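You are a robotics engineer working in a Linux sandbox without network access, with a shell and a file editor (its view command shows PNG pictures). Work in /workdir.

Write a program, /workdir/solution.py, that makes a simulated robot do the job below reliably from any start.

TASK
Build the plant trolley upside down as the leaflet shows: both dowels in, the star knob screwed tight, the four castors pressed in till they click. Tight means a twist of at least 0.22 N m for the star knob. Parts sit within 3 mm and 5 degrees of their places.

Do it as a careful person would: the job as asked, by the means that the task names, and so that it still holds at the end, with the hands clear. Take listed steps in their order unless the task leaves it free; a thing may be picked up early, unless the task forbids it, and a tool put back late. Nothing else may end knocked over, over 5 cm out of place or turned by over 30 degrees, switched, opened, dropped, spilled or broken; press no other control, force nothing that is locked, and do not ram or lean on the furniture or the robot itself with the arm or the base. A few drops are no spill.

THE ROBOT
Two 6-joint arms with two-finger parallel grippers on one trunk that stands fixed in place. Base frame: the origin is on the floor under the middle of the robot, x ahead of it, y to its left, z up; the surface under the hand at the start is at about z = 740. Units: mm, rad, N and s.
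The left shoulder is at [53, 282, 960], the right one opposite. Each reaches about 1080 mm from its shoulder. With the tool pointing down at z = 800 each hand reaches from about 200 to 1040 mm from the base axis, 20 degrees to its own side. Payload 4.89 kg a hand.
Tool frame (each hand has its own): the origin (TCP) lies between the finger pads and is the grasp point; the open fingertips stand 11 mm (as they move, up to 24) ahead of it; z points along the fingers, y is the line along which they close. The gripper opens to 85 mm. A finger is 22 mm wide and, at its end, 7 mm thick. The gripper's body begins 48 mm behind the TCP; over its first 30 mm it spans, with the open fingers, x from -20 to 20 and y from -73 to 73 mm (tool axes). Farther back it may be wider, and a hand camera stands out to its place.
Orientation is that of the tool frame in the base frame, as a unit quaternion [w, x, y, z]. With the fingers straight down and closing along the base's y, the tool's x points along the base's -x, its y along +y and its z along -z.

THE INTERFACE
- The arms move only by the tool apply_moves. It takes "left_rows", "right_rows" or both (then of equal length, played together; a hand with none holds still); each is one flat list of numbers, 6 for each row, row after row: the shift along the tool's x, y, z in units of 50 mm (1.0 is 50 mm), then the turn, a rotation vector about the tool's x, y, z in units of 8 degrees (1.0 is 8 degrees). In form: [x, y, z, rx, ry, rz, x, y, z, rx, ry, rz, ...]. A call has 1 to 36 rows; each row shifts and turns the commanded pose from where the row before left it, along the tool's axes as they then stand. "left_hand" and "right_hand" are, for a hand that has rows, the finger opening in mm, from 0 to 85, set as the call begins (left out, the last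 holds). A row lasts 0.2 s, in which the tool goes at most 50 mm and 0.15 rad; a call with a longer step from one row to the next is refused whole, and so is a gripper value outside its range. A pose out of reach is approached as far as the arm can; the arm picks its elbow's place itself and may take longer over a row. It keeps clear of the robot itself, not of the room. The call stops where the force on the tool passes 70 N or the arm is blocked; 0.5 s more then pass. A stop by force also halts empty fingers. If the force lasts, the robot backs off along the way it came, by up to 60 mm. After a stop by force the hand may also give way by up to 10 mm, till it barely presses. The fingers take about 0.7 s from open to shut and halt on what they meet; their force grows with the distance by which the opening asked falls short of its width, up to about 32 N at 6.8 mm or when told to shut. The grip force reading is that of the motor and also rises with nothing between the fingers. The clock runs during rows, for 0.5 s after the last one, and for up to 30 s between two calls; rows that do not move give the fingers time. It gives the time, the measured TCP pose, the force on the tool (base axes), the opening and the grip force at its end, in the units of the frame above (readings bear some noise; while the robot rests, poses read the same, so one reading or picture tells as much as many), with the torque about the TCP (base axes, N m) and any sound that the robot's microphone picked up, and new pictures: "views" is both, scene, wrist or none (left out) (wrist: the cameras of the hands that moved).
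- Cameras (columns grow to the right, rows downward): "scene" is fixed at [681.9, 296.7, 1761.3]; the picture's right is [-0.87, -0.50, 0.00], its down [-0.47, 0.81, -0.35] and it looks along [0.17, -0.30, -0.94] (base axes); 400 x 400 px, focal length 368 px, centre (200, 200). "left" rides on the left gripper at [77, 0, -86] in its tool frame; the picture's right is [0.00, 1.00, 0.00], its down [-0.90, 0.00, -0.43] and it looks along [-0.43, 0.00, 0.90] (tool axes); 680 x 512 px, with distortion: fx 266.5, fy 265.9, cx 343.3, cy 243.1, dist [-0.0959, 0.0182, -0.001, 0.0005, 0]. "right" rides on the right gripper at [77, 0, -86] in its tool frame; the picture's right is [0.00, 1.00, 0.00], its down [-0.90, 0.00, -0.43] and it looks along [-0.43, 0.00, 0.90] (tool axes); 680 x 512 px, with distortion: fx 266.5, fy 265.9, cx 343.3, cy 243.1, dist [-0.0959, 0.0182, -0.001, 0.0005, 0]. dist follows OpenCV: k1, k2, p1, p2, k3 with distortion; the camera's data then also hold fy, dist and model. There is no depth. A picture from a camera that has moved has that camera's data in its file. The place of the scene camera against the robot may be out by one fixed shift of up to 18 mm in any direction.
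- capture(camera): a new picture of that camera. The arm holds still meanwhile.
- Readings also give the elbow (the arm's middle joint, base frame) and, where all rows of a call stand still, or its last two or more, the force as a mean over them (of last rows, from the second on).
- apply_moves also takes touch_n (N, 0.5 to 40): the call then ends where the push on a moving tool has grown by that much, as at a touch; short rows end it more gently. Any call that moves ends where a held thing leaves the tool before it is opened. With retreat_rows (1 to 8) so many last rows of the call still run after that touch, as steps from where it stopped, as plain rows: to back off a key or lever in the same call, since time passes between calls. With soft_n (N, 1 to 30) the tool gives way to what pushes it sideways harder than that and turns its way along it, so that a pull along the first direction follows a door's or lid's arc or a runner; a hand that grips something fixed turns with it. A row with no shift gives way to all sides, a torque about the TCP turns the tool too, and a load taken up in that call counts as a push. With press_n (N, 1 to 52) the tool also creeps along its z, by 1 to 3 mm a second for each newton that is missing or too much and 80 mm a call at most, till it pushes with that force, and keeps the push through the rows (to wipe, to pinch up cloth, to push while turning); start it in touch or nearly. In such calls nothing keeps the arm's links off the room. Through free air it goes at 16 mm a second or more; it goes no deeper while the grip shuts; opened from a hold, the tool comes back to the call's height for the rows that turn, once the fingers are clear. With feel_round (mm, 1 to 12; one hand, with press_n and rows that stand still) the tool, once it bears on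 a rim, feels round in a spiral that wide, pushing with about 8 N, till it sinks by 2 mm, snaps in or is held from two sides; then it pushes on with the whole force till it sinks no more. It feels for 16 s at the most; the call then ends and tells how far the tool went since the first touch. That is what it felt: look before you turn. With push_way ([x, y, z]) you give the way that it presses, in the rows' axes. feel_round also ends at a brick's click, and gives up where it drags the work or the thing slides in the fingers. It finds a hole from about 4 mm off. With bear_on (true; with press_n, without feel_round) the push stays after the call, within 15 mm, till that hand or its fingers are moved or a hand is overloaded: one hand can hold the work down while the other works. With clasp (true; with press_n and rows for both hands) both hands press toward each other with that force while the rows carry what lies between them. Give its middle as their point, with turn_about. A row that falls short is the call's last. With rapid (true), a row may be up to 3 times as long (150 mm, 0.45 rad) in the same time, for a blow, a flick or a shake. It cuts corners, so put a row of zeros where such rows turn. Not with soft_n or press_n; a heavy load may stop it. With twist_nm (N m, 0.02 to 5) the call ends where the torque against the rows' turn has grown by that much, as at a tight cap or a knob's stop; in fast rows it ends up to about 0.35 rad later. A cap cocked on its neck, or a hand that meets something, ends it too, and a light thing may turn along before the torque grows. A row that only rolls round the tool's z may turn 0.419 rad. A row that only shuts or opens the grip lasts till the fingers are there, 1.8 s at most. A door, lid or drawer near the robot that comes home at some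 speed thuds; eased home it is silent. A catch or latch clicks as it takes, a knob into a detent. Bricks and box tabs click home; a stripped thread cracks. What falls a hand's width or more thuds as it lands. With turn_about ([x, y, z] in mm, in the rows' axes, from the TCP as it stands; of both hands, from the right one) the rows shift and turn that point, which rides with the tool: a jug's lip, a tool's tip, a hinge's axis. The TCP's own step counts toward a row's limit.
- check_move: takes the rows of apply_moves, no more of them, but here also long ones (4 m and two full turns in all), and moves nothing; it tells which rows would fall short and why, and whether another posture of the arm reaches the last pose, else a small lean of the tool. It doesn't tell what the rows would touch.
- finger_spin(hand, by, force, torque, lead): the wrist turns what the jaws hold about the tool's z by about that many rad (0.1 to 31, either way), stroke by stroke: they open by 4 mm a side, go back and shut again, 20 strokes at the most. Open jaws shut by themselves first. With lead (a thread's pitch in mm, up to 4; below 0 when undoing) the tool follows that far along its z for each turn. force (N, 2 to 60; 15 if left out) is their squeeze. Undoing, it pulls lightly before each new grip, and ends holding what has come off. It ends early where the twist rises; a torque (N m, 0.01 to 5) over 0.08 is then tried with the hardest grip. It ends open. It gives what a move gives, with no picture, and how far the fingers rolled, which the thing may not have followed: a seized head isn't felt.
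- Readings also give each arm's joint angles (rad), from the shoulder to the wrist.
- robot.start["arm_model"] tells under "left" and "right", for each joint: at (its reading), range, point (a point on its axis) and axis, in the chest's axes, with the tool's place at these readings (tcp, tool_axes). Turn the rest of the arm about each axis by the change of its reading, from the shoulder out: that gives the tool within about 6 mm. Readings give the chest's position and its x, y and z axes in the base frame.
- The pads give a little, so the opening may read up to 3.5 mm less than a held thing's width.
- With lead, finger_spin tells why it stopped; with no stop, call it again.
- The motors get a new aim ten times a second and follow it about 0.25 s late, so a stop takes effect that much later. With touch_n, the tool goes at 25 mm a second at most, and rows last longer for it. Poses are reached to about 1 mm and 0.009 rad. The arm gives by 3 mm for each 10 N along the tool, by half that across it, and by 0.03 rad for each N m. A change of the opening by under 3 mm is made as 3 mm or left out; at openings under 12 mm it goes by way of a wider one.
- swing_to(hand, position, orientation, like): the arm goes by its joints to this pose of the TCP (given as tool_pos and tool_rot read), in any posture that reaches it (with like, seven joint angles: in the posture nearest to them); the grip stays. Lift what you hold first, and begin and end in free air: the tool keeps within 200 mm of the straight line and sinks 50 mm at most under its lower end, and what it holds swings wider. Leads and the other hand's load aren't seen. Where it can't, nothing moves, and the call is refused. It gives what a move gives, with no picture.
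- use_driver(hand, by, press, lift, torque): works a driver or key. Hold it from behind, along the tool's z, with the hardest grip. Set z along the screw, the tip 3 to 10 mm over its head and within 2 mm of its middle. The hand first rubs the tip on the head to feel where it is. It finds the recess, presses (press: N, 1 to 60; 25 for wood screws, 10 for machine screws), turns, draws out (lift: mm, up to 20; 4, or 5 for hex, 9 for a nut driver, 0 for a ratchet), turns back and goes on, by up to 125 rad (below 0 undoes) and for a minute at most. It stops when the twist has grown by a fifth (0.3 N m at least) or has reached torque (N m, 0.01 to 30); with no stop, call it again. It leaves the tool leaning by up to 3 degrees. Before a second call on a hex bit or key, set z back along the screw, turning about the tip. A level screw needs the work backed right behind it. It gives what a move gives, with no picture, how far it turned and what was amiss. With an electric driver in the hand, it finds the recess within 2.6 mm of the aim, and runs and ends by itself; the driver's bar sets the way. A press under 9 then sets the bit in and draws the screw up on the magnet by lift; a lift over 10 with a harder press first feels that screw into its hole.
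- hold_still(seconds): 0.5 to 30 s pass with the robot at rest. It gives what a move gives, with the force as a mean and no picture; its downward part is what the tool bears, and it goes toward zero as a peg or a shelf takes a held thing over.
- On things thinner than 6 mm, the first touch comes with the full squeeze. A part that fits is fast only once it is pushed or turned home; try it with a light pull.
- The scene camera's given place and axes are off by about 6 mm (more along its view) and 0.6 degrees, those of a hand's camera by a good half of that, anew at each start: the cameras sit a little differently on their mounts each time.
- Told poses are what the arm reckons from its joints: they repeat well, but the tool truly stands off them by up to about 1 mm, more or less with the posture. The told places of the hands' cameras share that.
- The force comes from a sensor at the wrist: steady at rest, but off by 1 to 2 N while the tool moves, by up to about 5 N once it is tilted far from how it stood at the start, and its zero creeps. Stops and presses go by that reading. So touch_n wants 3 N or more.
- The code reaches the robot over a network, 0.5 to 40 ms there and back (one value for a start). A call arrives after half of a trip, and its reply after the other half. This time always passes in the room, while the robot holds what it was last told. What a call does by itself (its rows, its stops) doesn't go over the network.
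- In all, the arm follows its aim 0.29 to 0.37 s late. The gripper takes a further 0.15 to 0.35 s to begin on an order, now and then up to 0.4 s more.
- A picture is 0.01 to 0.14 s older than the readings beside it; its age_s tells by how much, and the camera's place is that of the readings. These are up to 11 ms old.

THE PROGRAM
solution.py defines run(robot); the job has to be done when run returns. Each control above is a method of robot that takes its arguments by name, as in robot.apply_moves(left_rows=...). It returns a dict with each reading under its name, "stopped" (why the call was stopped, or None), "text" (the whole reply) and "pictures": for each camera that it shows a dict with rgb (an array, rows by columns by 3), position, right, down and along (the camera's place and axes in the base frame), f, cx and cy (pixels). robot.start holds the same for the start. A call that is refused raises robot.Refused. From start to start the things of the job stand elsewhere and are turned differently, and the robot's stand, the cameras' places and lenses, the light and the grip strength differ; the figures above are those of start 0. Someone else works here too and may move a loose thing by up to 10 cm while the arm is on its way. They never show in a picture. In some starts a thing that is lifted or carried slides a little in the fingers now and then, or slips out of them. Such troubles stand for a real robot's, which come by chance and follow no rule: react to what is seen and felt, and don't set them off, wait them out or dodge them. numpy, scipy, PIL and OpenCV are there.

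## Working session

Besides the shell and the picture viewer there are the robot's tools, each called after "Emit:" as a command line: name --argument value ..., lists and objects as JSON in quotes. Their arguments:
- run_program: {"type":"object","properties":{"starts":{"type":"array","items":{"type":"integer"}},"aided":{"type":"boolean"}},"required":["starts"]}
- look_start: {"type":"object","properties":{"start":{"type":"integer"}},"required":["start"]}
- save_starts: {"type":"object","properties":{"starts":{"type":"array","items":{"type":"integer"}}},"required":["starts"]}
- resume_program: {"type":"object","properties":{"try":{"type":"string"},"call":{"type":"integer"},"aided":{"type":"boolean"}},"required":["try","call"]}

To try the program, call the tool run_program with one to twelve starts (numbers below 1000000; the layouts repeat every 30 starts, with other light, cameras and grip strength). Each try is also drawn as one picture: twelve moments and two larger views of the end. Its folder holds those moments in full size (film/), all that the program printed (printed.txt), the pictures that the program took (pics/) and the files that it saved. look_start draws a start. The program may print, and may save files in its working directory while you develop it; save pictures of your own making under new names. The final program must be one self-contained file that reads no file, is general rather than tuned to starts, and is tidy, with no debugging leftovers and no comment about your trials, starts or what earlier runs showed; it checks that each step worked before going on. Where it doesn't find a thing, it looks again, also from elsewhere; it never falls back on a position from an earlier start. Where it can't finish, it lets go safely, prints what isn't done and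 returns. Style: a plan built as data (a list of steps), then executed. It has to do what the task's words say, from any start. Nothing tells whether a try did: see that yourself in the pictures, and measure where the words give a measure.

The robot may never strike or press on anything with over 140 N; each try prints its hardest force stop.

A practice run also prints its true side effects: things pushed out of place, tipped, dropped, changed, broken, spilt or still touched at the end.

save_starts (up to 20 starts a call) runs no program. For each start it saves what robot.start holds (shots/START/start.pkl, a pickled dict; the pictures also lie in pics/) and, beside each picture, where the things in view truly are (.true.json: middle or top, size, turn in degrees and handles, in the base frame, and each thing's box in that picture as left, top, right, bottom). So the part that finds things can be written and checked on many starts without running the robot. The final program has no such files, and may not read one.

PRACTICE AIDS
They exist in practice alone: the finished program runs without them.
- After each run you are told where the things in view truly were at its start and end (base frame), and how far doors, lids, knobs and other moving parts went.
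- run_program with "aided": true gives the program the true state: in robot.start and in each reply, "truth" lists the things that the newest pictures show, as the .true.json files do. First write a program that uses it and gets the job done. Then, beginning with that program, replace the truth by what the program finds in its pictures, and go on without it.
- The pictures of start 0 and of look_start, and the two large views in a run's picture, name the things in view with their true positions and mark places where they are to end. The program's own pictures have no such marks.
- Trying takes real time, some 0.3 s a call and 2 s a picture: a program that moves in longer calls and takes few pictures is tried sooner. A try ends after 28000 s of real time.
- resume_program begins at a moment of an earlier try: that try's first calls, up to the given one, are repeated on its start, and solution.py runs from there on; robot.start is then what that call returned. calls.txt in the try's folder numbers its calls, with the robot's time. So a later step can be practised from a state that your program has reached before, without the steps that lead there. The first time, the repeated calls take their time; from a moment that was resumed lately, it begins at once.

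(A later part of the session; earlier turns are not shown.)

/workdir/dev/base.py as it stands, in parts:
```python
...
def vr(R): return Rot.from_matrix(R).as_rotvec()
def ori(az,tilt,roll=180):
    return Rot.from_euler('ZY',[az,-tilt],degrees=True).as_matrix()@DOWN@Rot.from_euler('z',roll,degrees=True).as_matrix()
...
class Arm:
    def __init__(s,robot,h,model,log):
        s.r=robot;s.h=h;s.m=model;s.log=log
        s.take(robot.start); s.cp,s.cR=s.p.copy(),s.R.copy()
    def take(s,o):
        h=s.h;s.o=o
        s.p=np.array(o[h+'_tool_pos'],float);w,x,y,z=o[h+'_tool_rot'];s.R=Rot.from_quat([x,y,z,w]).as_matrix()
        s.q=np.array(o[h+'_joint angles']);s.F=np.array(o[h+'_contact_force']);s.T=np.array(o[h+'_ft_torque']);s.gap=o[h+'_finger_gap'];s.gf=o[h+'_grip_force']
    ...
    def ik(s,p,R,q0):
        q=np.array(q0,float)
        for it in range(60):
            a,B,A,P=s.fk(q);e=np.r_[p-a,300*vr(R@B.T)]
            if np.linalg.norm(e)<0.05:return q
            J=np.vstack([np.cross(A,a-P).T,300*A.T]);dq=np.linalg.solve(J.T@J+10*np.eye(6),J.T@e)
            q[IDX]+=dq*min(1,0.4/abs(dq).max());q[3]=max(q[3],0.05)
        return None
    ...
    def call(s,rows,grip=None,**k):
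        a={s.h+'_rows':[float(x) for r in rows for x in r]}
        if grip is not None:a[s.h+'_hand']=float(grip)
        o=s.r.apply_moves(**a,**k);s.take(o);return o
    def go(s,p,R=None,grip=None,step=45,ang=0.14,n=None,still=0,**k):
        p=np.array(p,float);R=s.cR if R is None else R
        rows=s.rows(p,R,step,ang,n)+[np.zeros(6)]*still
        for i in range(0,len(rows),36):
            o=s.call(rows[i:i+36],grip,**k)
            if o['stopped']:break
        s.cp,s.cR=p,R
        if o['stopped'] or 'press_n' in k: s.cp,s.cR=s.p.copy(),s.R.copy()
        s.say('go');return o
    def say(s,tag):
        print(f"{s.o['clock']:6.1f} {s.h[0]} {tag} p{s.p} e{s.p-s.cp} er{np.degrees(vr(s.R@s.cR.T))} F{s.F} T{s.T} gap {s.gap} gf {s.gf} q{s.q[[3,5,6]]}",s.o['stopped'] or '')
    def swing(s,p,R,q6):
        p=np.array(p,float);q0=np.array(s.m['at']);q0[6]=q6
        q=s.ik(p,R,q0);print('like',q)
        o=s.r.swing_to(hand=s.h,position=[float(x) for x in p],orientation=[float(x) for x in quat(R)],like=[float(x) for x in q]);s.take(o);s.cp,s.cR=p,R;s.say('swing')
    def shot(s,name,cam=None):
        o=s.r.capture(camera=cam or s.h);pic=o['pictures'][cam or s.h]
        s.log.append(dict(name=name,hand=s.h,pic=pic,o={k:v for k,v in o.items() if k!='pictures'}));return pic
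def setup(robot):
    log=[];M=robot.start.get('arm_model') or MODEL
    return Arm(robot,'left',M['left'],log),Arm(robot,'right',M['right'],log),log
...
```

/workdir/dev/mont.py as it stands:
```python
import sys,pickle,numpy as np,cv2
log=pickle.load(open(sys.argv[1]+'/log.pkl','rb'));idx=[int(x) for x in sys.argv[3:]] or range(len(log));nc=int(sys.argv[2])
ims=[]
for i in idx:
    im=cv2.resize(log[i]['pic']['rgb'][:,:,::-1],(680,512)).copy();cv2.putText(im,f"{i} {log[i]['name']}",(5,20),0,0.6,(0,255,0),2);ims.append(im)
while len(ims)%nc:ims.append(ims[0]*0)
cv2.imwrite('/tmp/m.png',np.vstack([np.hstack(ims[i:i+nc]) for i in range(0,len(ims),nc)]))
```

View /tmp/a.png

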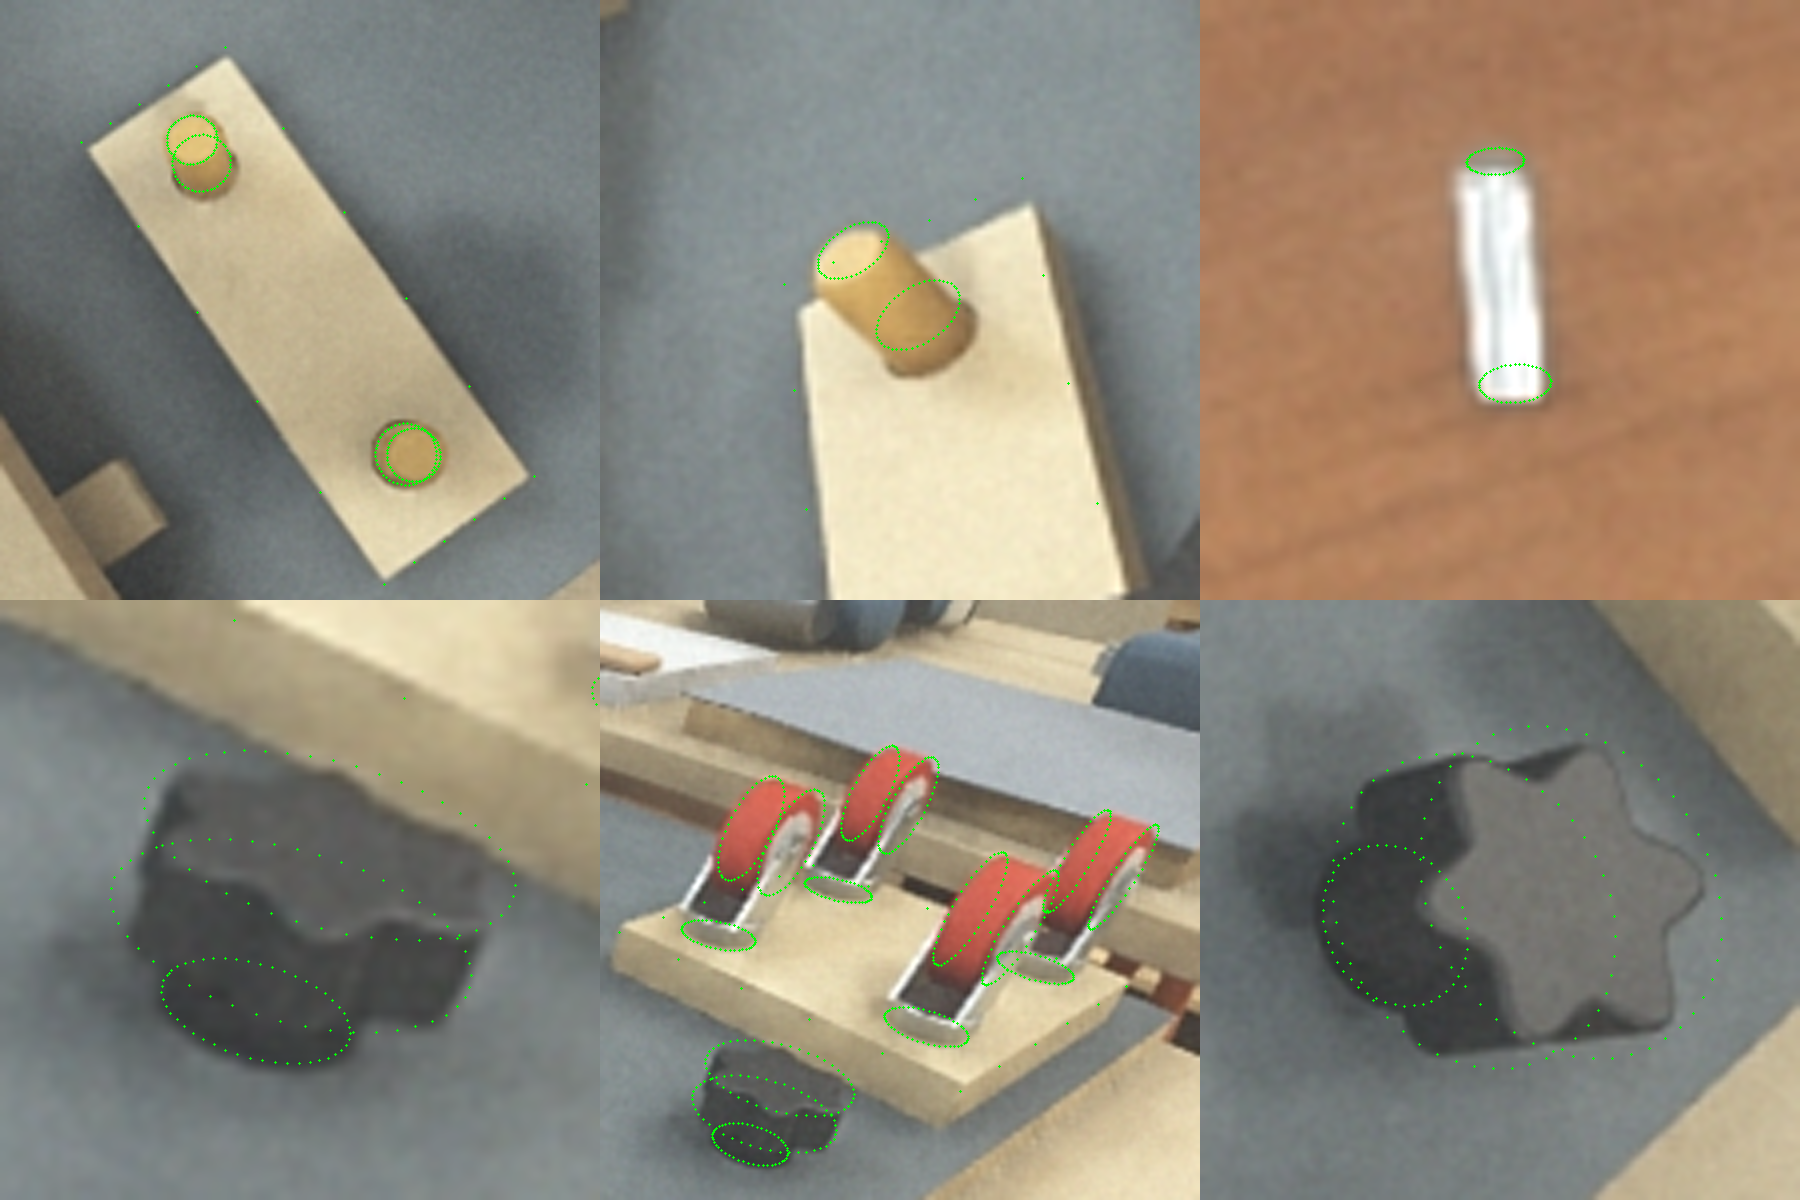

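```bash
cd /workdir && python3 - <<'E'
s=open('dev/base.py').read()
s=s.replace("o={k:v for k,v in o.items() if k!='pictures'}))","p=s.p.copy(),R=s.R.copy(),gap=s.gap))")
s=s.replace(""",s.o['stopped'] or '')""",""",s.o['stopped'] or '',{k:v for k,v in s.o.items() if not k.startswith(('left_','right_','chest')) and k not in('clock','text','pictures','stopped')} or '')""")
s=s.replace("def setup(robot):","""def fwd(az): return np.array([np.cos(np.radians(az)),np.sin(np.radians(az)),0])
def setup(robot):""")
open('dev/base.py','w').write(s)
E
cat > dev/e2.py <<'E'
def run(robot):
    L,Rr,log=setup(robot)
    try:
        R=ori(-35,35);off=-8*fwd(-35)+14*UP
        L.swing([850,250,950],R,2.6)
        for src,dst,err in [((840,230,781),(965,-20,770),[0,0,0]),((900,230,781),(965,100,770),[1.5,1.5,0])]:
            g=np.array(src)+off;t=np.array(dst)+26*UP+off+err
            L.go(g+40*UP,R,grip=30,still=2);L.shot('pre')
            L.go(g,step=15,still=1);L.shot('at')
            L.go(g,grip=0,still=5);L.shot('shut')
            L.go(g+12*UP,step=5,still=2);L.go(g+50*UP);L.shot('held')
            L.go(t+40*UP-30*fwd(-35));L.shot('hov')
            L.go(t+5*UP,step=20,still=1);L.shot('hov2')
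            L.go(t-16*UP,step=2,touch_n=5);L.shot('touch')
            if L.p[2]>t[2]-4:
                L.go(L.p,still=3,press_n=20,feel_round=4,push_way=list(L.R.T@-UP));print(L.o['text'][-300:])
            else:
                L.go(L.p,still=10,press_n=25,push_way=list(L.R.T@-UP))
            L.shot('pressed')
            L.go(L.p+3*UP,step=1,still=3)
            L.go(L.p,grip=30,still=4)
            L.go(L.p+50*UP);L.shot('after')
    finally:
        pickle.dump(log,open('log.pkl','wb'))
E
cat dev/base.py dev/e2.py > solution.py
```

```text
(no output)
```

Emit:
run_program --starts '[0]'

```text
start 0: the program ran to its end; ended at 64 s after 43 calls; force stops 0; side effects: none; picture: runs/005_start0/film.png
truly, at the start (base frame, mm): lower batten middle [935.0, 302.0, 774.0], turned 0.0 degrees; upper batten middle [935.0, 388.0, 774.0], turned 0.0 degrees; locating dowel middle [840.0, 230.0, 768.0], turned -90.0 degrees; locating dowel middle [900.0, 230.0, 768.0], turned -90.0 degrees; star knob middle [850.0, -130.0, 766.0], turned 0.0 degrees; stem castor middle [845.0, -224.0, 790.0], turned -90.0 degrees; stem castor middle [845.0, -309.0, 790.0], turned -90.0 degrees; stem castor middle [925.0, -224.0, 790.0], turned -90.0 degrees; stem castor middle [925.0, -309.0, 790.0], turned -90.0 degrees; seat cover middle [962.0, -519.0, 798.0], its own corners [[832.0, -636.0, 799.0], [1080.0, -641.0, 799.0], [1087.0, -409.0, 799.0], [839.0, -404.0, 799.0]], 100% lying open; stool seat board middle [960.0, -520.0, 789.0], turned 0.0 degrees; trolley deck middle [965.0, 40.0, 776.0], turned -90.0 degrees
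truly, at the end (base frame, mm): lower batten middle [935.0, 302.0, 774.0], turned 0.0 degrees; upper batten middle [935.0, 388.0, 774.0], turned 0.0 degrees; locating dowel middle [967.0, -21.0, 773.0], turned -78.0 degrees; locating dowel middle [959.0, 107.0, 775.0], turned -140.0 degrees; star knob middle [850.0, -130.0, 766.0], turned 0.0 degrees; stem castor middle [845.0, -224.0, 790.0], turned -90.0 degrees; stem castor middle [845.0, -309.0, 790.0], turned -90.0 degrees; stem castor middle [925.0, -224.0, 790.0], turned -90.0 degrees; stem castor middle [925.0, -309.0, 790.0], turned -90.0 degrees; trolley deck middle [966.0, 39.0, 776.0], turned -89.0 degrees; trolley kit board middle [965.0, 40.0, 756.0], turned -90.0 degrees; trolley leaflet middle [1254.0, 88.0, 873.0], turned -90.0 degrees; seat cover middle [962.0, -519.0, 798.0], its own corners [[832.0, -636.0, 799.0], [1080.0, -641.0, 799.0], [1087.0, -409.0, 799.0], [839.0, -404.0, 799.0]], 100% lying open; stool seat board middle [960.0, -520.0, 789.0], turned 0.0 degrees
 allow a turn about the tool's z of": [5.585, -0.349]}
  48.3 l go p[892.7 233.  790.3] e[-0.75 -1.59 -4.7 ] er[ 0.11  0.42 -0.17] F[4.1 7.2 1.7] T[ 0.27 -0.15  0.  ] gap 9.9 gf 31.8 q[1.39 1.22 2.58]  {"left joints allow a turn about the tool's z of": [5.585, -0.349]}
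  50.1 l go p[891.3 229.5 800.8] e[-2.15 -5.09 -6.2 ] er[-0.35  0.79 -0.36] F[ 0.3 -0.3  0.5] T[ 0.09  0.05 -0.06] gap 9.9 gf 32.4 q[1.39 1.21 2.58]  {"left joints allow a turn about the tool's z of": [5.585, -0.349]}
  50.9 l go p[891.4 229.6 838.5] e[-2.05 -4.99 -6.5 ] er[-0.42  0.81 -0.49] F[-0.1 -0.4  0.4] T[ 0.1   0.   -0.04] gap 9.9 gf 31.9 q[1.38 1.21 2.58]  {"left joints allow a turn about the tool's z of": [5.585, -0.349]}
  52.4 l go p[933.1 118.1 844.4] e[-2.27 -5.2  -5.6 ] er[-0.31  0.78 -0.46] F[ 0.  -1.   0.4] T[0.16 0.03 0.02] gap 9.6 gf 31.8 q[1.1  1.28 2.72]  {"left joints allow a turn about the tool's z of": [5.76, -0.349]}
  53.9 l go p[957.3 100.1 808.8] e[-2.65 -5.99 -6.2 ] er[-0.31  0.78 -0.46] F[-0.1 -0.5  0.2] T[ 0.11 -0.01 -0.01] gap 9.6 gf 32.0 q[0.95 1.29 2.73]  {"left joints allow a turn about the tool's z of": [5.76, -0.175]}
  55.7 l go p[957.5 100.3 805.1] e[0. 0. 0.] er[0. 0. 0.] F[ 0.3 -0.2  1.5] T[ 0.11 -0.01 -0.02] gap 9.6 gf 31.5 q[0.95 1.29 2.73] stopped in row 6 (left hand): the force on the tool changed by as much as was asked; the commanded pose now lies on the row's line, as far along as the tool got {"left joints allow a turn about the tool's z of": [5.76, -0.175], 'stopped in row 6 (left hand)': "the force on the tool changed by as much as was asked; the commanded pose now lies on the row's line, as far along as the tool got"}
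  58.6 l go p[957.8 100.5 803.3] e[0. 0. 0.] er[0. 0. 0.] F[-1.9  0.2 24.6] T[ 0.04 -0.16  0.02] gap 9.6 gf 31.2 q[0.96 1.28 2.73]  {"left joints allow a turn about the tool's z of": [5.76, -0.175]}
  60.5 l go p[958.  100.5 803.3] e[ 0.2  0.  -3. ] er[-0.13  0.19  0.2 ] F[-0.8  0.1 21. ] T[ 0.05 -0.07  0.  ] gap 9.6 gf 31.8 q[0.96 1.29 2.74]  {"left joints allow a turn about the tool's z of": [5.76, -0.175]}
  62.8 l go p[957.7 101.3 794.9] e[-0.3  0.8 -8.4] er[0.45 1.04 0.41] F[-0.9  0.5 12.4] T[ 0.19  0.   -0.01] gap 30.9 gf 0.4 q[0.95 1.29 2.74]  {"left joints allow a turn about the tool's z of": [5.76, -0.175]}
  63.7 l go p[958.  101.4 829.3] e[  0.3   0.1 -15.6] er[0.45 1.04 0.41] F[ 0.1 -0.8  0.7] T[ 0.18  0.03 -0.02] gap 30.0 gf 0.1 q[0.95 1.29 2.74]  {"left joints allow a turn about the tool's z of": [5.76, -0.175]}
```

```bash
cd /workdir && sed 's/{"left joints[^}]*}//' runs/005_start0/printed.txt | head -32 | cut -c1-420; python3 dev/mont.py runs/005_start0 3 0 2 3 5 7 8
```

```text
like [-0.06  0.62  0.    1.5   2.62  1.2   2.56]
   3.7 l swing p[849.8 250.4 950. ] e[-0.2  0.4  0. ] er[-0.1  -0.13 -0.05] F[-1.3 -1.4  0.6] T[ 0.23 -0.13  0.1 ] gap 85.2 gf 0.0 q[1.5  1.2  2.56]  
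   5.4 l go p[833.  234.4 835. ] e[-0.45 -0.19  0.  ] er[-0.03 -0.03 -0.16] F[-0.1 -0.1  0.6] T[ 0.08  0.02 -0.04] gap 29.7 gf 0.0 q[1.61 1.21 2.58]  
   6.9 l go p[832.9 234.6 795. ] e[-0.55  0.01  0.  ] er[-0.03 -0.03 -0.16] F[0.  0.  1.3] T[ 0.13  0.08 -0.05] gap 29.7 gf 0.0 q[1.61 1.21 2.58]  
   9.4 l go p[833.  234.7 795. ] e[-0.45  0.11  0.  ] er[-0.03 -0.03 -0.16] F[ 0.5 -0.6  1.9] T[ 0.22  0.16 -0.03] gap 9.9 gf 31.4 q[1.61 1.21 2.58]  
  11.2 l go p[833.3 234.6 807.1] e[-0.15  0.01  0.1 ] er[-0.03 -0.03 -0.16] F[ 0.1 -1.3  0.6] T[0.23 0.03 0.02] gap 9.9 gf 31.9 q[1.61 1.21 2.58]  
  12.1 l go p[833.1 234.8 844.7] e[-0.35  0.21 -0.3 ] er[-0.03 -0.03 -0.16] F[-0.8  0.2  0.8] T[ 0.07 -0.06 -0.05] gap 9.9 gf 31.7 q[1.61 1.21 2.58]  
  14.9 l go p[933.1   2.1 850.7] e[-0.77  0.3   0.7 ] er[-0.03 -0.03 -0.16] F[-0.2 -0.4  0.2] T[ 0.08 -0.01 -0.02] gap 9.9 gf 32.3 q[0.89 1.37 2.85]  
  17.3 l go p[958.6 -15.8 815.5] e[ 0.15 -0.39  0.5 ] er[-0.03 -0.03 -0.16] F[-0.3 -1.   0.8] T[0.2  0.02 0.04] gap 9.9 gf 31.8 q[0.7  1.38 2.86]  
  19.3 l go p[958.5 -15.6 807.4] e[0. 0. 0.] er[0. 0. 0.] F[-0.2 -0.1 -0.2] T[ 0.06 -0.05 -0.05] gap 9.9 gf 32.0 q[0.7  1.38 2.86] stopped in row 7 (left hand): the force on the tool changed by as much as was asked; the commanded pose now lies on the row's line, as far along as the tool got 
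  37.3 l go p[958.9 -16.8 797.1] e[0. 0. 0.] er[0. 0. 0.] F[7.4 8.5 6.8] T[ 0.33 -0.33  0.12] gap 9.6 gf 31.9 q[0.7  1.38 2.84]  
 0.0, 1.593, 1.847, 1.573, -0.164]
right_elbow: [165.0, -430.0, 1372.0]
left joints allow a turn about the tool's z of: [5.76, -0.175]
the left tool went since the first touch: [0.6, -1.4, -2.7]
chest position: [-0.1, 0.3, 960.0]
chest axes: [[1.0, 0.0, 0.0], [0.0, 1.0, -0.0002], [0.0, 0.0002, 1.0]]
  39.2 l go p[958.8 -16.8 797.1] e[-0.1  0.  -3. ] er[-0.02  0.04  0.48] F[6.7 9.4 4.4] T[ 0.28 -0.26  0.08] gap 9.6 gf 32.0 q[0.7  1.39 2.85]  
  40.9 l go p[955.5 -22.1 795.3] e[-3.3 -5.3 -1.8] er[-0.52  0.75 -0.39] F[-0.4 -0.8  6. ] T[ 0.21 -0.03  0.03] gap 29.1 gf 0.1 q[0.7  1.37 2.85]  
  41.9 l go p[953.1 -26.9 839.8] e[-2.4 -4.8 -5.5] er[-0.52  1.01 -0.51] F[-0.3 -1.   0.5] T[ 0.21 -0.02  0.02] gap 29.7 gf 0.1 q[0.69 1.37 2.85]  
  44.3 l go p[891.5 230.4 828.7] e[-1.95 -4.19 -6.3 ] er[-0.28  0.88 -0.47] F[-0.1 -0.6  0.2] T[ 0.14 -0.02 -0.01] gap 29.7 gf 0.2 q[1.38 1.21 2.58]  
  45.8 l go p[891.3 229.7 789.2] e[-2.15 -4.89 -5.8 ] er[-0.28  0.88 -0.47] F[ 0.2 -0.9  0.9] T[ 0.19  0.07 -0.01] gap 29.7 gf 0.1 q[1.39 1.21 2.58]  
  48.3 l go p[892.7 233.  790.3] e[-0.75 -1.59 -4.7 ] er[ 0.11  0.42 -0.17] F[4.1 7.2 1.7] T[ 0.27 -0.15  0.  ] gap 9.9 gf 31.8 q[1.39 1.22 2.58]  
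  50.1 l go p[891.3 229.5 800.8] e[-2.15 -5.09 -6.2 ] er[-0.35  0.79 -0.36] F[ 0.3 -0.3  0.5] T[ 0.09  0.05 -0.06] gap 9.9 gf 32.4 q[1.39 1.21 2.58]  
  50.9 l go p[891.4 229.6 838.5] e[-2.05 -4.99 -6.5 ] er[-0.42  0.81 -0.49] F[-0.1 -0.4  0.4] T[ 0.1   0.   -0.04] gap 9.9 gf 31.9 q[1.38 1.21 2.58]  
  52.4 l go p[933.1 118.1 844.4] e[-2.27 -5.2  -5.6 ] er[-0.31  0.78 -0.46] F[ 0.  -1.   0.4] T[0.16 0.03 0.02] gap 9.6 gf 31.8 q[1.1  1.28 2.72]  
  53.9 l go p[957.3 100.1 808.8] e[-2.65 -5.99 -6.2 ] er[-0.31  0.78 -0.46] F[-0.1 -0.5  0.2] T[ 0.11 -0.01 -0.01] gap 9.6 gf 32.0 q[0.95 1.29 2.73]  
  55.7 l go p[957.5 100.3 805.1] e[0. 0. 0.] er[0. 0. 0.] F[ 0.3 -0.2  1.5] T[ 0.11 -0.01 -0.02] gap 9.6 gf 31.5 q[0.95 1.29 2.73] stopped in row 6 (left hand): the force on the tool changed by as much as was asked; the commanded pose now lies on the row's line, as far along as the tool got 
  58.6 l go p[957.8 100.5 803.3] e[0. 0. 0.] er[0. 0. 0.] F[-1.9  0.2 24.6] T[ 0.04 -0.16  0.02] gap 9.6 gf 31.2 q[0.96 1.28 2.73]  
  60.5 l go p[958.  100.5 803.3] e[ 0.2  0.  -3. ] er[-0.13  0.19  0.2 ] F[-0.8  0.1 21. ] T[ 0.05 -0.07  0.  ] gap 9.6 gf 31.8 q[0.96 1.29 2.74]  
  62.8 l go p[957.7 101.3 794.9] e[-0.3  0.8 -8.4] er[0.45 1.04 0.41] F[-0.9  0.5 12.4] T[ 0.19  0.   -0.01] gap 30.9 gf 0.4 q[0.95 1.29 2.74]  
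  63.7 l go p[958.  101.4 829.3] e[  0.3   0.1 -15.6] er[0.45 1.04 0.41] F[ 0.1 -0.8  0.7] T[ 0.18  0.03 -0.02] gap 30.0 gf 0.1 q[0.95 1.29 2.74]  
```

View /tmp/m.png

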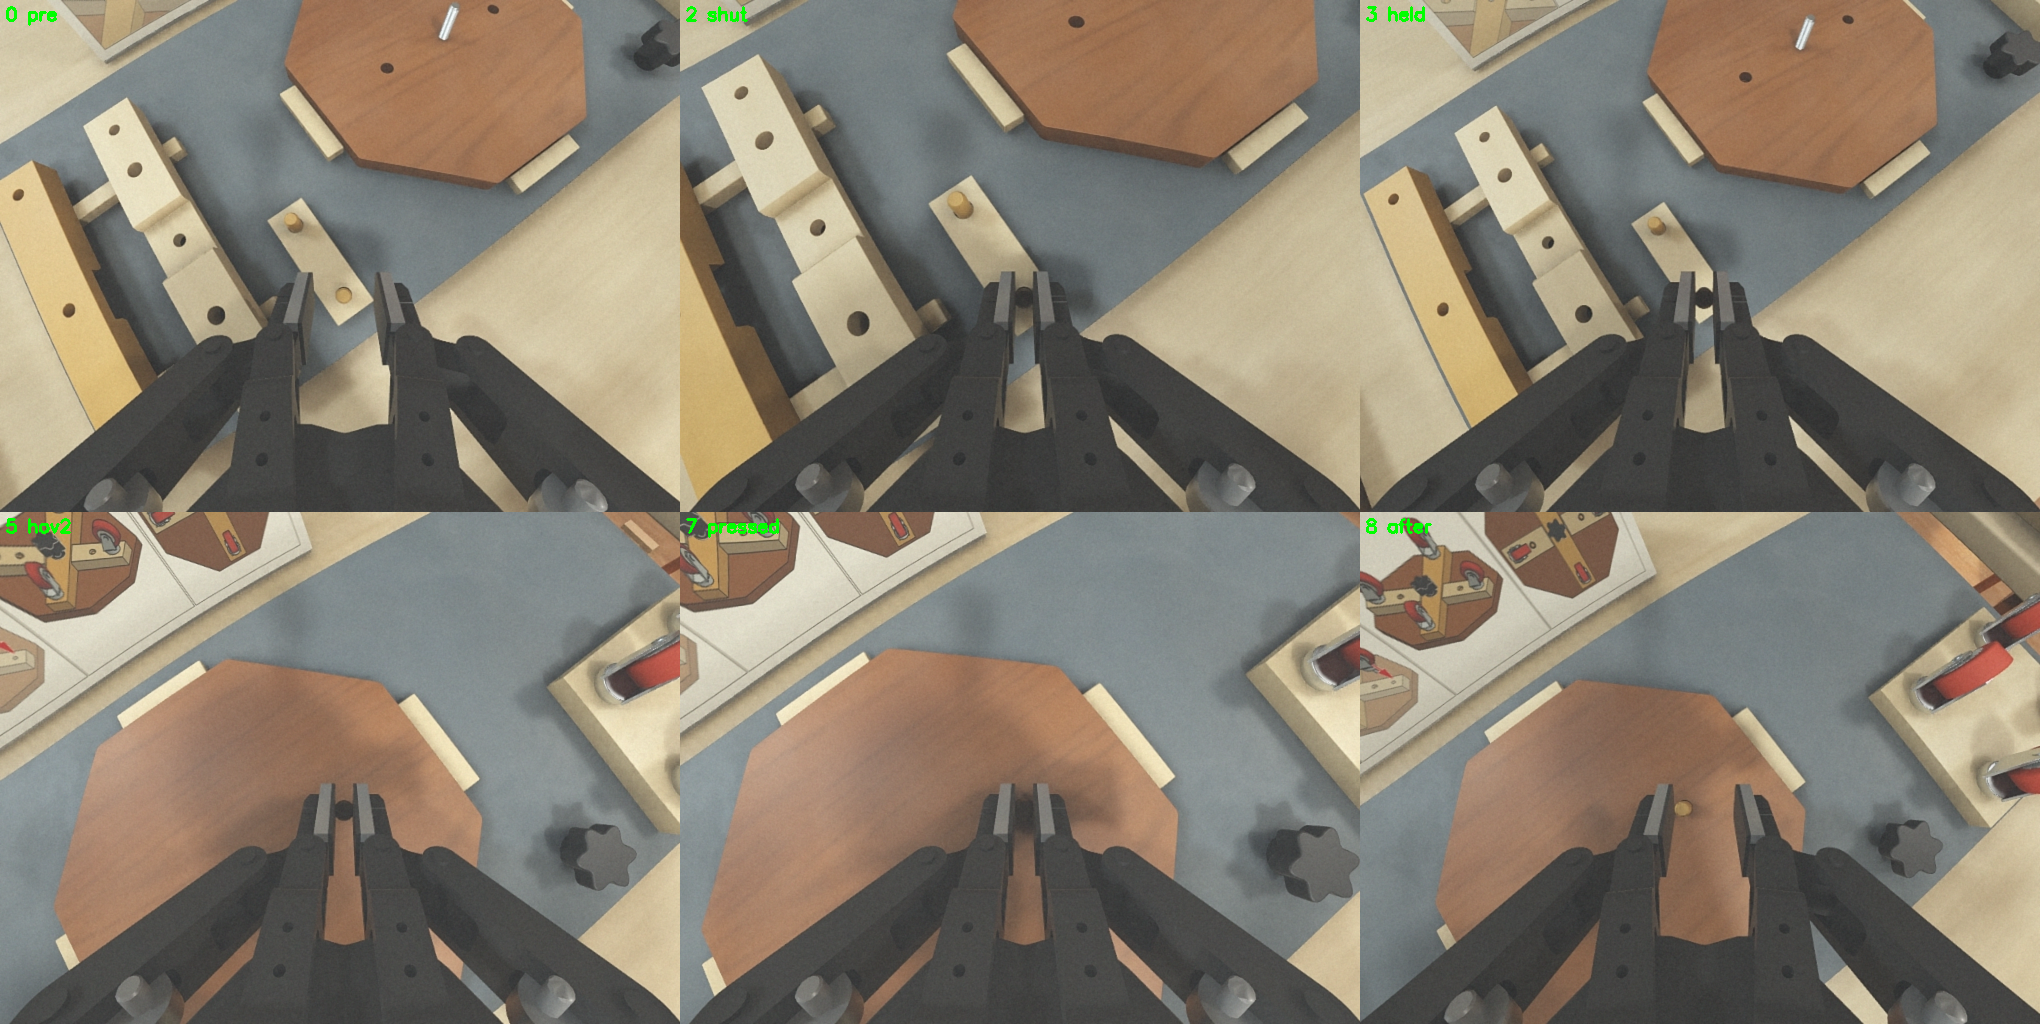

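```bash
cd /workdir && python3 - <<'E'
s=open('dev/base.py').read()
a=s.index("    def go(s,");b=s.index("    def swing(")
s=s[:a]+'''    def go(s,p,R=None,grip=None,step=45,ang=0.14,n=None,still=0,fine=0,**k):
        p=np.array(p,float);R=s.aimR if R is None else R;s.aimR=R
        for it in range(1+fine):
            s.cp,s.cR=s.p.copy(),s.R.copy()
            rows=s.rows(p,R,step,ang,n)+[np.zeros(6)]*still
            for i in range(0,len(rows),36):
                o=s.call(rows[i:i+36],grip,**k)
                if o['stopped']:break
            s.cp,s.cR=p,R;s.say('go')
            if o['stopped'] or np.linalg.norm(s.p-p)<.25:break
        return o
    def by(s,d,n=1,grip=None,still=0,tag='by',**k):
        s.cp,s.cR=s.p+d,s.R.copy()
        o=s.call([np.r_[s.R.T@np.array(d,float)/n/50,0,0,0]]*n+[np.zeros(6)]*still,grip,**k);s.say(tag);return o
    def grip(s,g,n=1): return s.by(np.zeros(3),n,g,tag='grip')
    def press(s,f,n=5,**k): return s.by(np.zeros(3),n,tag=f'press{f}',press_n=f,push_way=[float(x) for x in s.R.T@-UP],**k)
    def say(s,tag):
        s.n=getattr(s.r,'ncall',0)
        x={k:v for k,v in s.o.items() if not k.startswith(('left_','right_','chest','stopped')) and 'joints allow' not in k and k not in('clock','text','pictures')}
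        print(f"{s.o['clock']:6.1f} {s.h[0]} {tag} p{np.round(s.p,1)} e{np.round(s.p-s.cp,1)} er{np.round(np.degrees(vr(s.R@s.cR.T)),1)} F{s.F} T{s.T} gap {s.gap} gf {s.gf} q{s.q[[3,6]]}",(s.o['stopped'] or '')[:70],x or '')
'''+s[b:]
s=s.replace("s.cp,s.cR=p,R;s.say('swing')","s.cp,s.cR=p,R;s.aimR=R;s.say('swing')").replace("s.take(robot.start); s.cp","s.take(robot.start); s.aimR=s.R.copy(); s.cp")
open('dev/base.py','w').write(s)
E
cat > dev/r1.py <<'E'
from base import *
class R_: start=pickle.load(open('/workdir/shots/0/start.pkl','rb'))
L,Rr,_=setup(R_)
def q(A,p,R):
    q0=np.array(A.m['at']);q0[6]=2.2;r=A.ik(np.array(p,float),R,q0)
    return '  --  -- ' if r is None else f'{r[3]:.2f}/{r[6]:+.2f}'
if __name__=='__main__':
    log=pickle.load(open('/workdir/runs/005_start0/log.pkl','rb'))
    for e in log[:8]:print((e['pic']['position']-e['p'])@e['R'],e['pic']['along']@e['R']*10)
    print('lower batten: corner at g from centre')
    for g in(30,45,60,75,90):
        print(g,[q(L,np.array([965,40+g,772.5+30])-ori(-90,t)@[-11,0,22],ori(-90,t)) for t in(30,35,40,45,50,55,60,65)])
    print('knob')
    for t in(25,30,35,40,45,50):print(t,[q(L,np.array([965,40,797])-8*fwd(az)-ori(az,t)@[-11,0,22],ori(az,t)) for az in(-100,-90,-80,-70,-60,-45,-30,-20,0,20,30,40)])
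    print('far castor, pad centre(10 ahead of tcp) on point')
    for P in[(1079,40,822),(1070,40,812),(1051,40,822)]:
      for A,azs in((L,(0,-21,-30)),(Rr,(25,35))):
        for az in azs:print(P,A.h,az,[q(A,np.array(P)-ori(az,t)@[0,0,14],ori(az,t)) for t in(40,45,50,55,60,65,70)])
E
cd dev; python3 r1.py
```

```text
[ 75.78   0.26 -85.36] [-4.31 -0.02  9.02]
[ 75.93   0.43 -85.38] [-4.31 -0.01  9.03]
[ 75.91   0.57 -85.39] [-4.31 -0.01  9.03]
[ 76.05   0.37 -85.41] [-4.32 -0.01  9.02]
[ 76.11   0.37 -85.49] [-4.31 -0.01  9.02]
[ 75.78   0.29 -85.12] [-4.31 -0.02  9.02]
[ 75.9   0.2 -85.4] [-4.31 -0.01  9.02]
[ 75.9    0.44 -85.68] [-4.3  -0.01  9.03]
lower batten: corner at g from centre
30 ['  --  -- ', '  --  -- ', '0.10/+1.65', '0.23/+1.63', '0.29/+1.61', '0.33/+1.58', '0.36/+1.55', '0.37/+1.52']
45 ['  --  -- ', '  --  -- ', '0.20/+1.63', '0.28/+1.61', '0.33/+1.58', '0.36/+1.55', '0.38/+1.52', '0.39/+1.48']
60 ['  --  -- ', '0.15/+1.63', '0.26/+1.61', '0.32/+1.58', '0.36/+1.55', '0.39/+1.52', '0.40/+1.49', '0.41/+1.44']
75 ['0.06/+1.63', '0.22/+1.61', '0.30/+1.58', '0.35/+1.56', '0.38/+1.53', '0.41/+1.50', '0.42/+1.46', '0.42/+1.40']
90 ['0.18/+1.61', '0.27/+1.59', '0.33/+1.56', '0.37/+1.53', '0.40/+1.50', '0.42/+1.47', '0.43/+1.42', '0.43/+1.37']
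knob
25 ['  --  -- ', '  --  -- ', '  --  -- ', '0.34/+2.12', '0.49/+2.32', '0.62/+2.60', '0.67/+2.87', '0.67/+3.05', '0.60/+3.41', '0.39/+3.77', '0.12/+3.96', '  --  -- ']
30 ['  --  -- ', '  --  -- ', '0.25/+1.92', '0.49/+2.12', '0.62/+2.32', '0.74/+2.61', '0.79/+2.88', '0.79/+3.05', '0.72/+3.40', '0.52/+3.77', '0.34/+3.96', '  --  -- ']
35 ['  --  -- ', '  --  -- ', '0.39/+1.91', '0.60/+2.13', '0.72/+2.33', '0.84/+2.62', '0.89/+2.88', '0.89/+3.06', '0.81/+3.40', '0.62/+3.76', '0.44/+3.95', '  --  -- ']
40 ['  --  -- ', '  --  -- ', '0.48/+1.91', '0.67/+2.13', '0.80/+2.35', '0.91/+2.63', '0.96/+2.89', '0.96/+3.06', '0.88/+3.39', '0.68/+3.74', '0.52/+3.93', '0.20/+4.14']
45 ['  --  -- ', '0.10/+1.66', '0.55/+1.91', '0.73/+2.15', '0.86/+2.37', '0.97/+2.66', '1.02/+2.91', '1.02/+3.06', '0.93/+3.37', '0.73/+3.71', '0.56/+3.91', '0.27/+4.13']
50 ['  --  -- ', '0.21/+1.64', '0.59/+1.92', '0.78/+2.17', '0.90/+2.40', '1.01/+2.68', '1.06/+2.92', '1.06/+3.07', '0.97/+3.36', '0.76/+3.68', '0.59/+3.88', '0.31/+4.10']
far castor, pad centre(10 ahead of tcp) on point
(1079, 40, 822) left 0 ['  --  -- ', '  --  -- ', '  --  -- ', '  --  -- ', '  --  -- ', '  --  -- ', '  --  -- ']
(1079, 40, 822) left -21 ['  --  -- ', '  --  -- ', '  --  -- ', '0.20/+3.05', '0.25/+3.06', '0.24/+3.07', '0.16/+3.08']
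(1079, 40, 822) left -30 ['  --  -- ', '  --  -- ', '  --  -- ', '0.16/+2.93', '0.22/+2.95', '0.20/+2.98', '  --  -- ']
(1079, 40, 822) right 25 ['  --  -- ', '  --  -- ', '  --  -- ', '  --  -- ', '  --  -- ', '  --  -- ', '  --  -- ']
(1079, 40, 822) right 35 ['  --  -- ', '  --  -- ', '  --  -- ', '  --  -- ', '  --  -- ', '  --  -- ', '  --  -- ']
(1070, 40, 812) left 0 ['  --  -- ', '  --  -- ', '  --  -- ', '  --  -- ', '  --  -- ', '  --  -- ', '  --  -- ']
(1070, 40, 812) left -21 ['  --  -- ', '  --  -- ', '0.26/+3.04', '0.34/+3.05', '0.37/+3.06', '0.36/+3.07', '0.30/+3.08']
(1070, 40, 812) left -30 ['  --  -- ', '  --  -- ', '0.24/+2.91', '0.32/+2.93', '0.35/+2.95', '0.33/+2.98', '0.26/+3.01']
(1070, 40, 812) right 25 ['  --  -- ', '  --  -- ', '  --  -- ', '  --  -- ', '  --  -- ', '  --  -- ', '  --  -- ']
(1070, 40, 812) right 35 ['  --  -- ', '  --  -- ', '  --  -- ', '  --  -- ', '  --  -- ', '  --  -- ', '  --  -- ']
(1051, 40, 822) left 0 ['  --  -- ', '0.21/+3.35', '0.33/+3.33', '0.38/+3.32', '0.39/+3.30', '0.37/+3.27', '0.30/+3.25']
(1051, 40, 822) left -21 ['0.27/+3.03', '0.42/+3.03', '0.50/+3.04', '0.55/+3.05', '0.57/+3.06', '0.56/+3.07', '0.53/+3.08']
(1051, 40, 822) left -30 ['0.25/+2.88', '0.41/+2.90', '0.49/+2.91', '0.54/+2.93', '0.56/+2.96', '0.55/+2.98', '0.51/+3.01']
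(1051, 40, 822) right 25 ['  --  -- ', '  --  -- ', '  --  -- ', '  --  -- ', '0.12/+3.06', '0.10/+3.07', '  --  -- ']
(1051, 40, 822) right 35 ['  --  -- ', '  --  -- ', '  --  -- ', '  --  -- ', '  --  -- ', '  --  -- ', '  --  -- ']
```

```bash
cd /workdir && cat > dev/e3.py <<'E'
def run(robot):
    L,Rr,log=setup(robot)
    try:
        R=ori(-35,35);off=-8*fwd(-35)+14*UP
        L.swing([850,250,950],R,2.6)
        for src,dst,err in [((840,230,781),(965,-20,770),[0,0,0]),((900,230,781),(965,100,770),[0.7,0.7,0])]:
            g=np.array(src)+off;t=np.array(dst)+26*UP+off+err
            L.go(g+40*UP,R,grip=30)
            L.go(g,step=15,fine=2)
            L.grip(0)
            L.by(50*UP,3)
            L.go(t+40*UP)
            L.go(t+3*UP,step=20,fine=2)
            L.press(6,8)
            L.press(20,5)
            L.by(6*UP,3,still=3)
            L.by(3*UP,3,still=3)
            L.press(10,5)
            L.by(2*UP)
            L.grip(30)
            L.by(50*UP,3);L.shot('after')
        R=ori(0,50);c=np.array([935-40,302,767.5]);g=c-R@[-11,0,21.5]
        L.go([880,302,880],R,grip=58);L.shot('batt')
        L.go(g+40*UP);L.shot('pre')
        L.go(g,step=15,fine=2);L.shot('at')
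        L.grip(0);L.shot('shut')
        L.by(60*UP,4);L.shot('held')
        R=ori(-90,50);c=np.array([965,80,772.5]);t=c-R@[-11,0,21.5]
        L.go(t+[-45,40,60],R);L.shot('side')
        L.go(t+[0,0,45]);L.shot('hov')
        L.go(t+[0,0,31],step=15,fine=2);L.shot('hov2')
        for k in range(11):
            L.by(-3*UP,2,still=3)
            if L.F[2]>6:break
        L.shot('down')
    finally:
        pickle.dump(log,open('log.pkl','wb'))
E
cat dev/base.py dev/e3.py > solution.py
```

```text
(no output)
```

Emit:
run_program --starts '[0]'

```text
start 0: the program ran to its end; ended at 90 s after 69 calls; force stops 0; side effects: tro deck is still touched; tro dowel2 is still touched; picture: runs/006_start0/film.png
truly, at the start (base frame, mm): lower batten middle [935.0, 302.0, 774.0], turned 0.0 degrees; upper batten middle [935.0, 388.0, 774.0], turned 0.0 degrees; locating dowel middle [840.0, 230.0, 768.0], turned -90.0 degrees; locating dowel middle [900.0, 230.0, 768.0], turned -90.0 degrees; star knob middle [850.0, -130.0, 766.0], turned 0.0 degrees; stem castor middle [845.0, -224.0, 790.0], turned -90.0 degrees; stem castor middle [845.0, -309.0, 790.0], turned -90.0 degrees; stem castor middle [925.0, -224.0, 790.0], turned -90.0 degrees; stem castor middle [925.0, -309.0, 790.0], turned -90.0 degrees; seat cover middle [962.0, -519.0, 798.0], its own corners [[832.0, -636.0, 799.0], [1080.0, -641.0, 799.0], [1087.0, -409.0, 799.0], [839.0, -404.0, 799.0]], 100% lying open; stool seat board middle [960.0, -520.0, 789.0], turned 0.0 degrees; trolley deck middle [965.0, 40.0, 776.0], turned -90.0 degrees
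truly, at the end (base frame, mm): lower batten middle [935.0, 302.0, 774.0], turned 0.0 degrees; upper batten middle [935.0, 388.0, 774.0], turned 0.0 degrees; locating dowel middle [965.0, -20.0, 773.0], turned -89.0 degrees; star knob middle [850.0, -130.0, 766.0], turned 0.0 degrees; stem castor middle [845.0, -224.0, 790.0], turned -90.0 degrees; stem castor middle [845.0, -309.0, 790.0], turned -90.0 degrees; stem castor middle [925.0, -224.0, 790.0], turned -90.0 degrees; stem castor middle [925.0, -309.0, 790.0], turned -90.0 degrees; trolley deck middle [965.0, 40.0, 776.0], turned -90.0 degrees; trolley kit board middle [965.0, 40.0, 756.0], turned -90.0 degrees; trolley leaflet middle [1254.0, 88.0, 873.0], turned -90.0 degrees; seat cover middle [962.0, -519.0, 798.0], its own corners [[832.0, -636.0, 799.0], [1080.0, -641.0, 799.0], [1087.0, -409.0, 799.0], [839.0, -404.0, 799.0]], 100% lying open; stool seat board middle [960.0, -520.0, 789.0], turned 0.0 degrees
truly, parts that move: first panel cam turns from 0 (shut) to 170 (open) degrees: -0 at the start, -0 to -0 on the way, -0 at the end
t the shoulder); short by 12.0 mm and 0.052 rad)'}
  63.0 l go p[886.8 301.5 808.6] e[ 1.2 -0.5 18.9] er[ 2.   0.4 -3.1] F[-0.3 -0.3  0.1] T[ 0.08 -0.07 -0.04] gap 58.5 gf 0.1 q[1.57 3.06]  {'left hand out of reach, approached as far as the arm can': 'row 1 (row 1: joint 6 at its end (1 is at the shoulder); short by 7.0 mm and 0.035 rad)'}
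  64.7 l grip p[886.7 301.7 809.5] e[-0.1  0.2  0.9] er[0. 0. 0.] F[ 0.2 -0.3 -0.1] T[ 0.08 -0.05 -0.02] gap 0.0 gf 25.9 q[1.57 3.06]  
  66.2 l by p[886.3 301.5 869.1] e[-0.4 -0.2 -0.4] er[0. 0. 0.] F[ 0.4 -0.9  0.5] T[0.16 0.05 0.04] gap 0.0 gf 25.9 q[1.59 3.06]  
  69.2 l go p[919.9 128.6 854.1] e[-0.1 -0.8 -0.6] er[-0.  -0.1  0.1] F[-0.2 -0.4  1.2] T[ 0.22 -0.02 -0.04] gap 0.0 gf 26.1 q[0.77 1.52]  
  70.7 l go p[965.1  89.5 840.3] e[0.1 0.1 0.6] er[-0.  -0.  -0.1] F[-0.8 -0.2  1.4] T[ 0.24 -0.07  0.01] gap 0.0 gf 25.9 q[0.3  1.59]  
  71.6 l go p[964.8  89.4 825.6] e[-0.2  0.  -0.1] er[-0.1 -0.  -0.3] F[-0.7 -0.9  1.8] T[ 0.32 -0.06  0.02] gap 0.0 gf 25.7 q[0.3  1.58]  
  73.3 l by p[965.1  89.4 822.8] e[0.3 0.  0.2] er[0.  0.1 0.1] F[-0.9 -1.1  1.4] T[ 0.31 -0.07  0.04] gap 0.0 gf 26.1 q[0.31 1.58]  
  75.0 l by p[964.8  89.4 819.6] e[-0.3  0.  -0.2] er[0. 0. 0.] F[-0.1 -0.9  1.5] T[ 0.3  -0.02 -0.04] gap 0.0 gf 25.5 q[0.31 1.58]  
  76.7 l by p[964.8  89.4 816.4] e[ 0.   0.  -0.2] er[0. 0. 0.] F[-1.1 -1.1  1.6] T[ 0.33 -0.09  0.08] gap 0.0 gf 25.5 q[0.31 1.58]  
  78.4 l by p[964.7  89.5 813.1] e[-0.1  0.1 -0.3] er[0. 0. 0.] F[-1.2 -0.7  1.3] T[ 0.26 -0.11  0.1 ] gap 0.0 gf 26.0 q[0.31 1.58]  
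  80.0 l by p[964.8  89.5 810.2] e[0.1 0.  0.1] er[0. 0. 0.] F[-1.  -1.   1.9] T[ 0.35 -0.08  0.08] gap 0.0 gf 25.6 q[0.31 1.58]  
  81.7 l by p[964.8  89.4 807. ] e[ 0.  -0.1 -0.2] er[0. 0. 0.] F[-0.6 -0.5  1.9] T[ 0.32 -0.04  0.03] gap 0.0 gf 25.7 q[0.31 1.58]  
  83.4 l by p[964.8  89.2 804.1] e[ 0.  -0.2  0.1] er[0. 0. 0.] F[-0.9 -0.5  1.7] T[ 0.3  -0.08  0.05] gap 0.0 gf 25.6 q[0.31 1.58]  
  85.1 l by p[964.9  89.3 801.4] e[0.1 0.1 0.3] er[0. 0. 0.] F[-0.6 -0.7  1.4] T[ 0.29 -0.06  0.01] gap 0.0 gf 26.0 q[0.31 1.58]  
  86.7 l by p[965.   89.1 797.9] e[ 0.1 -0.2 -0.5] er[0. 0. 0.] F[-1.1  0.   1.7] T[ 0.25 -0.09  0.06] gap 0.0 gf 26.0 q[0.31 1.58]  
  88.4 l by p[964.9  89.3 794.8] e[-0.1  0.2 -0.1] er[0. 0. 0.] F[-0.5 -1.   1.5] T[ 0.33 -0.04 -0.02] gap 0.0 gf 26.0 q[0.31 1.58]  
  90.1 l by p[964.9  88.8 793.6] e[ 0.  -0.5  1.8] er[-0.1 -0.1 -0.1] F[-0.3 -1.1  6.4] T[ 0.26  0.   -0.06] gap 0.0 gf 22.4 q[0.31 1.58]
```

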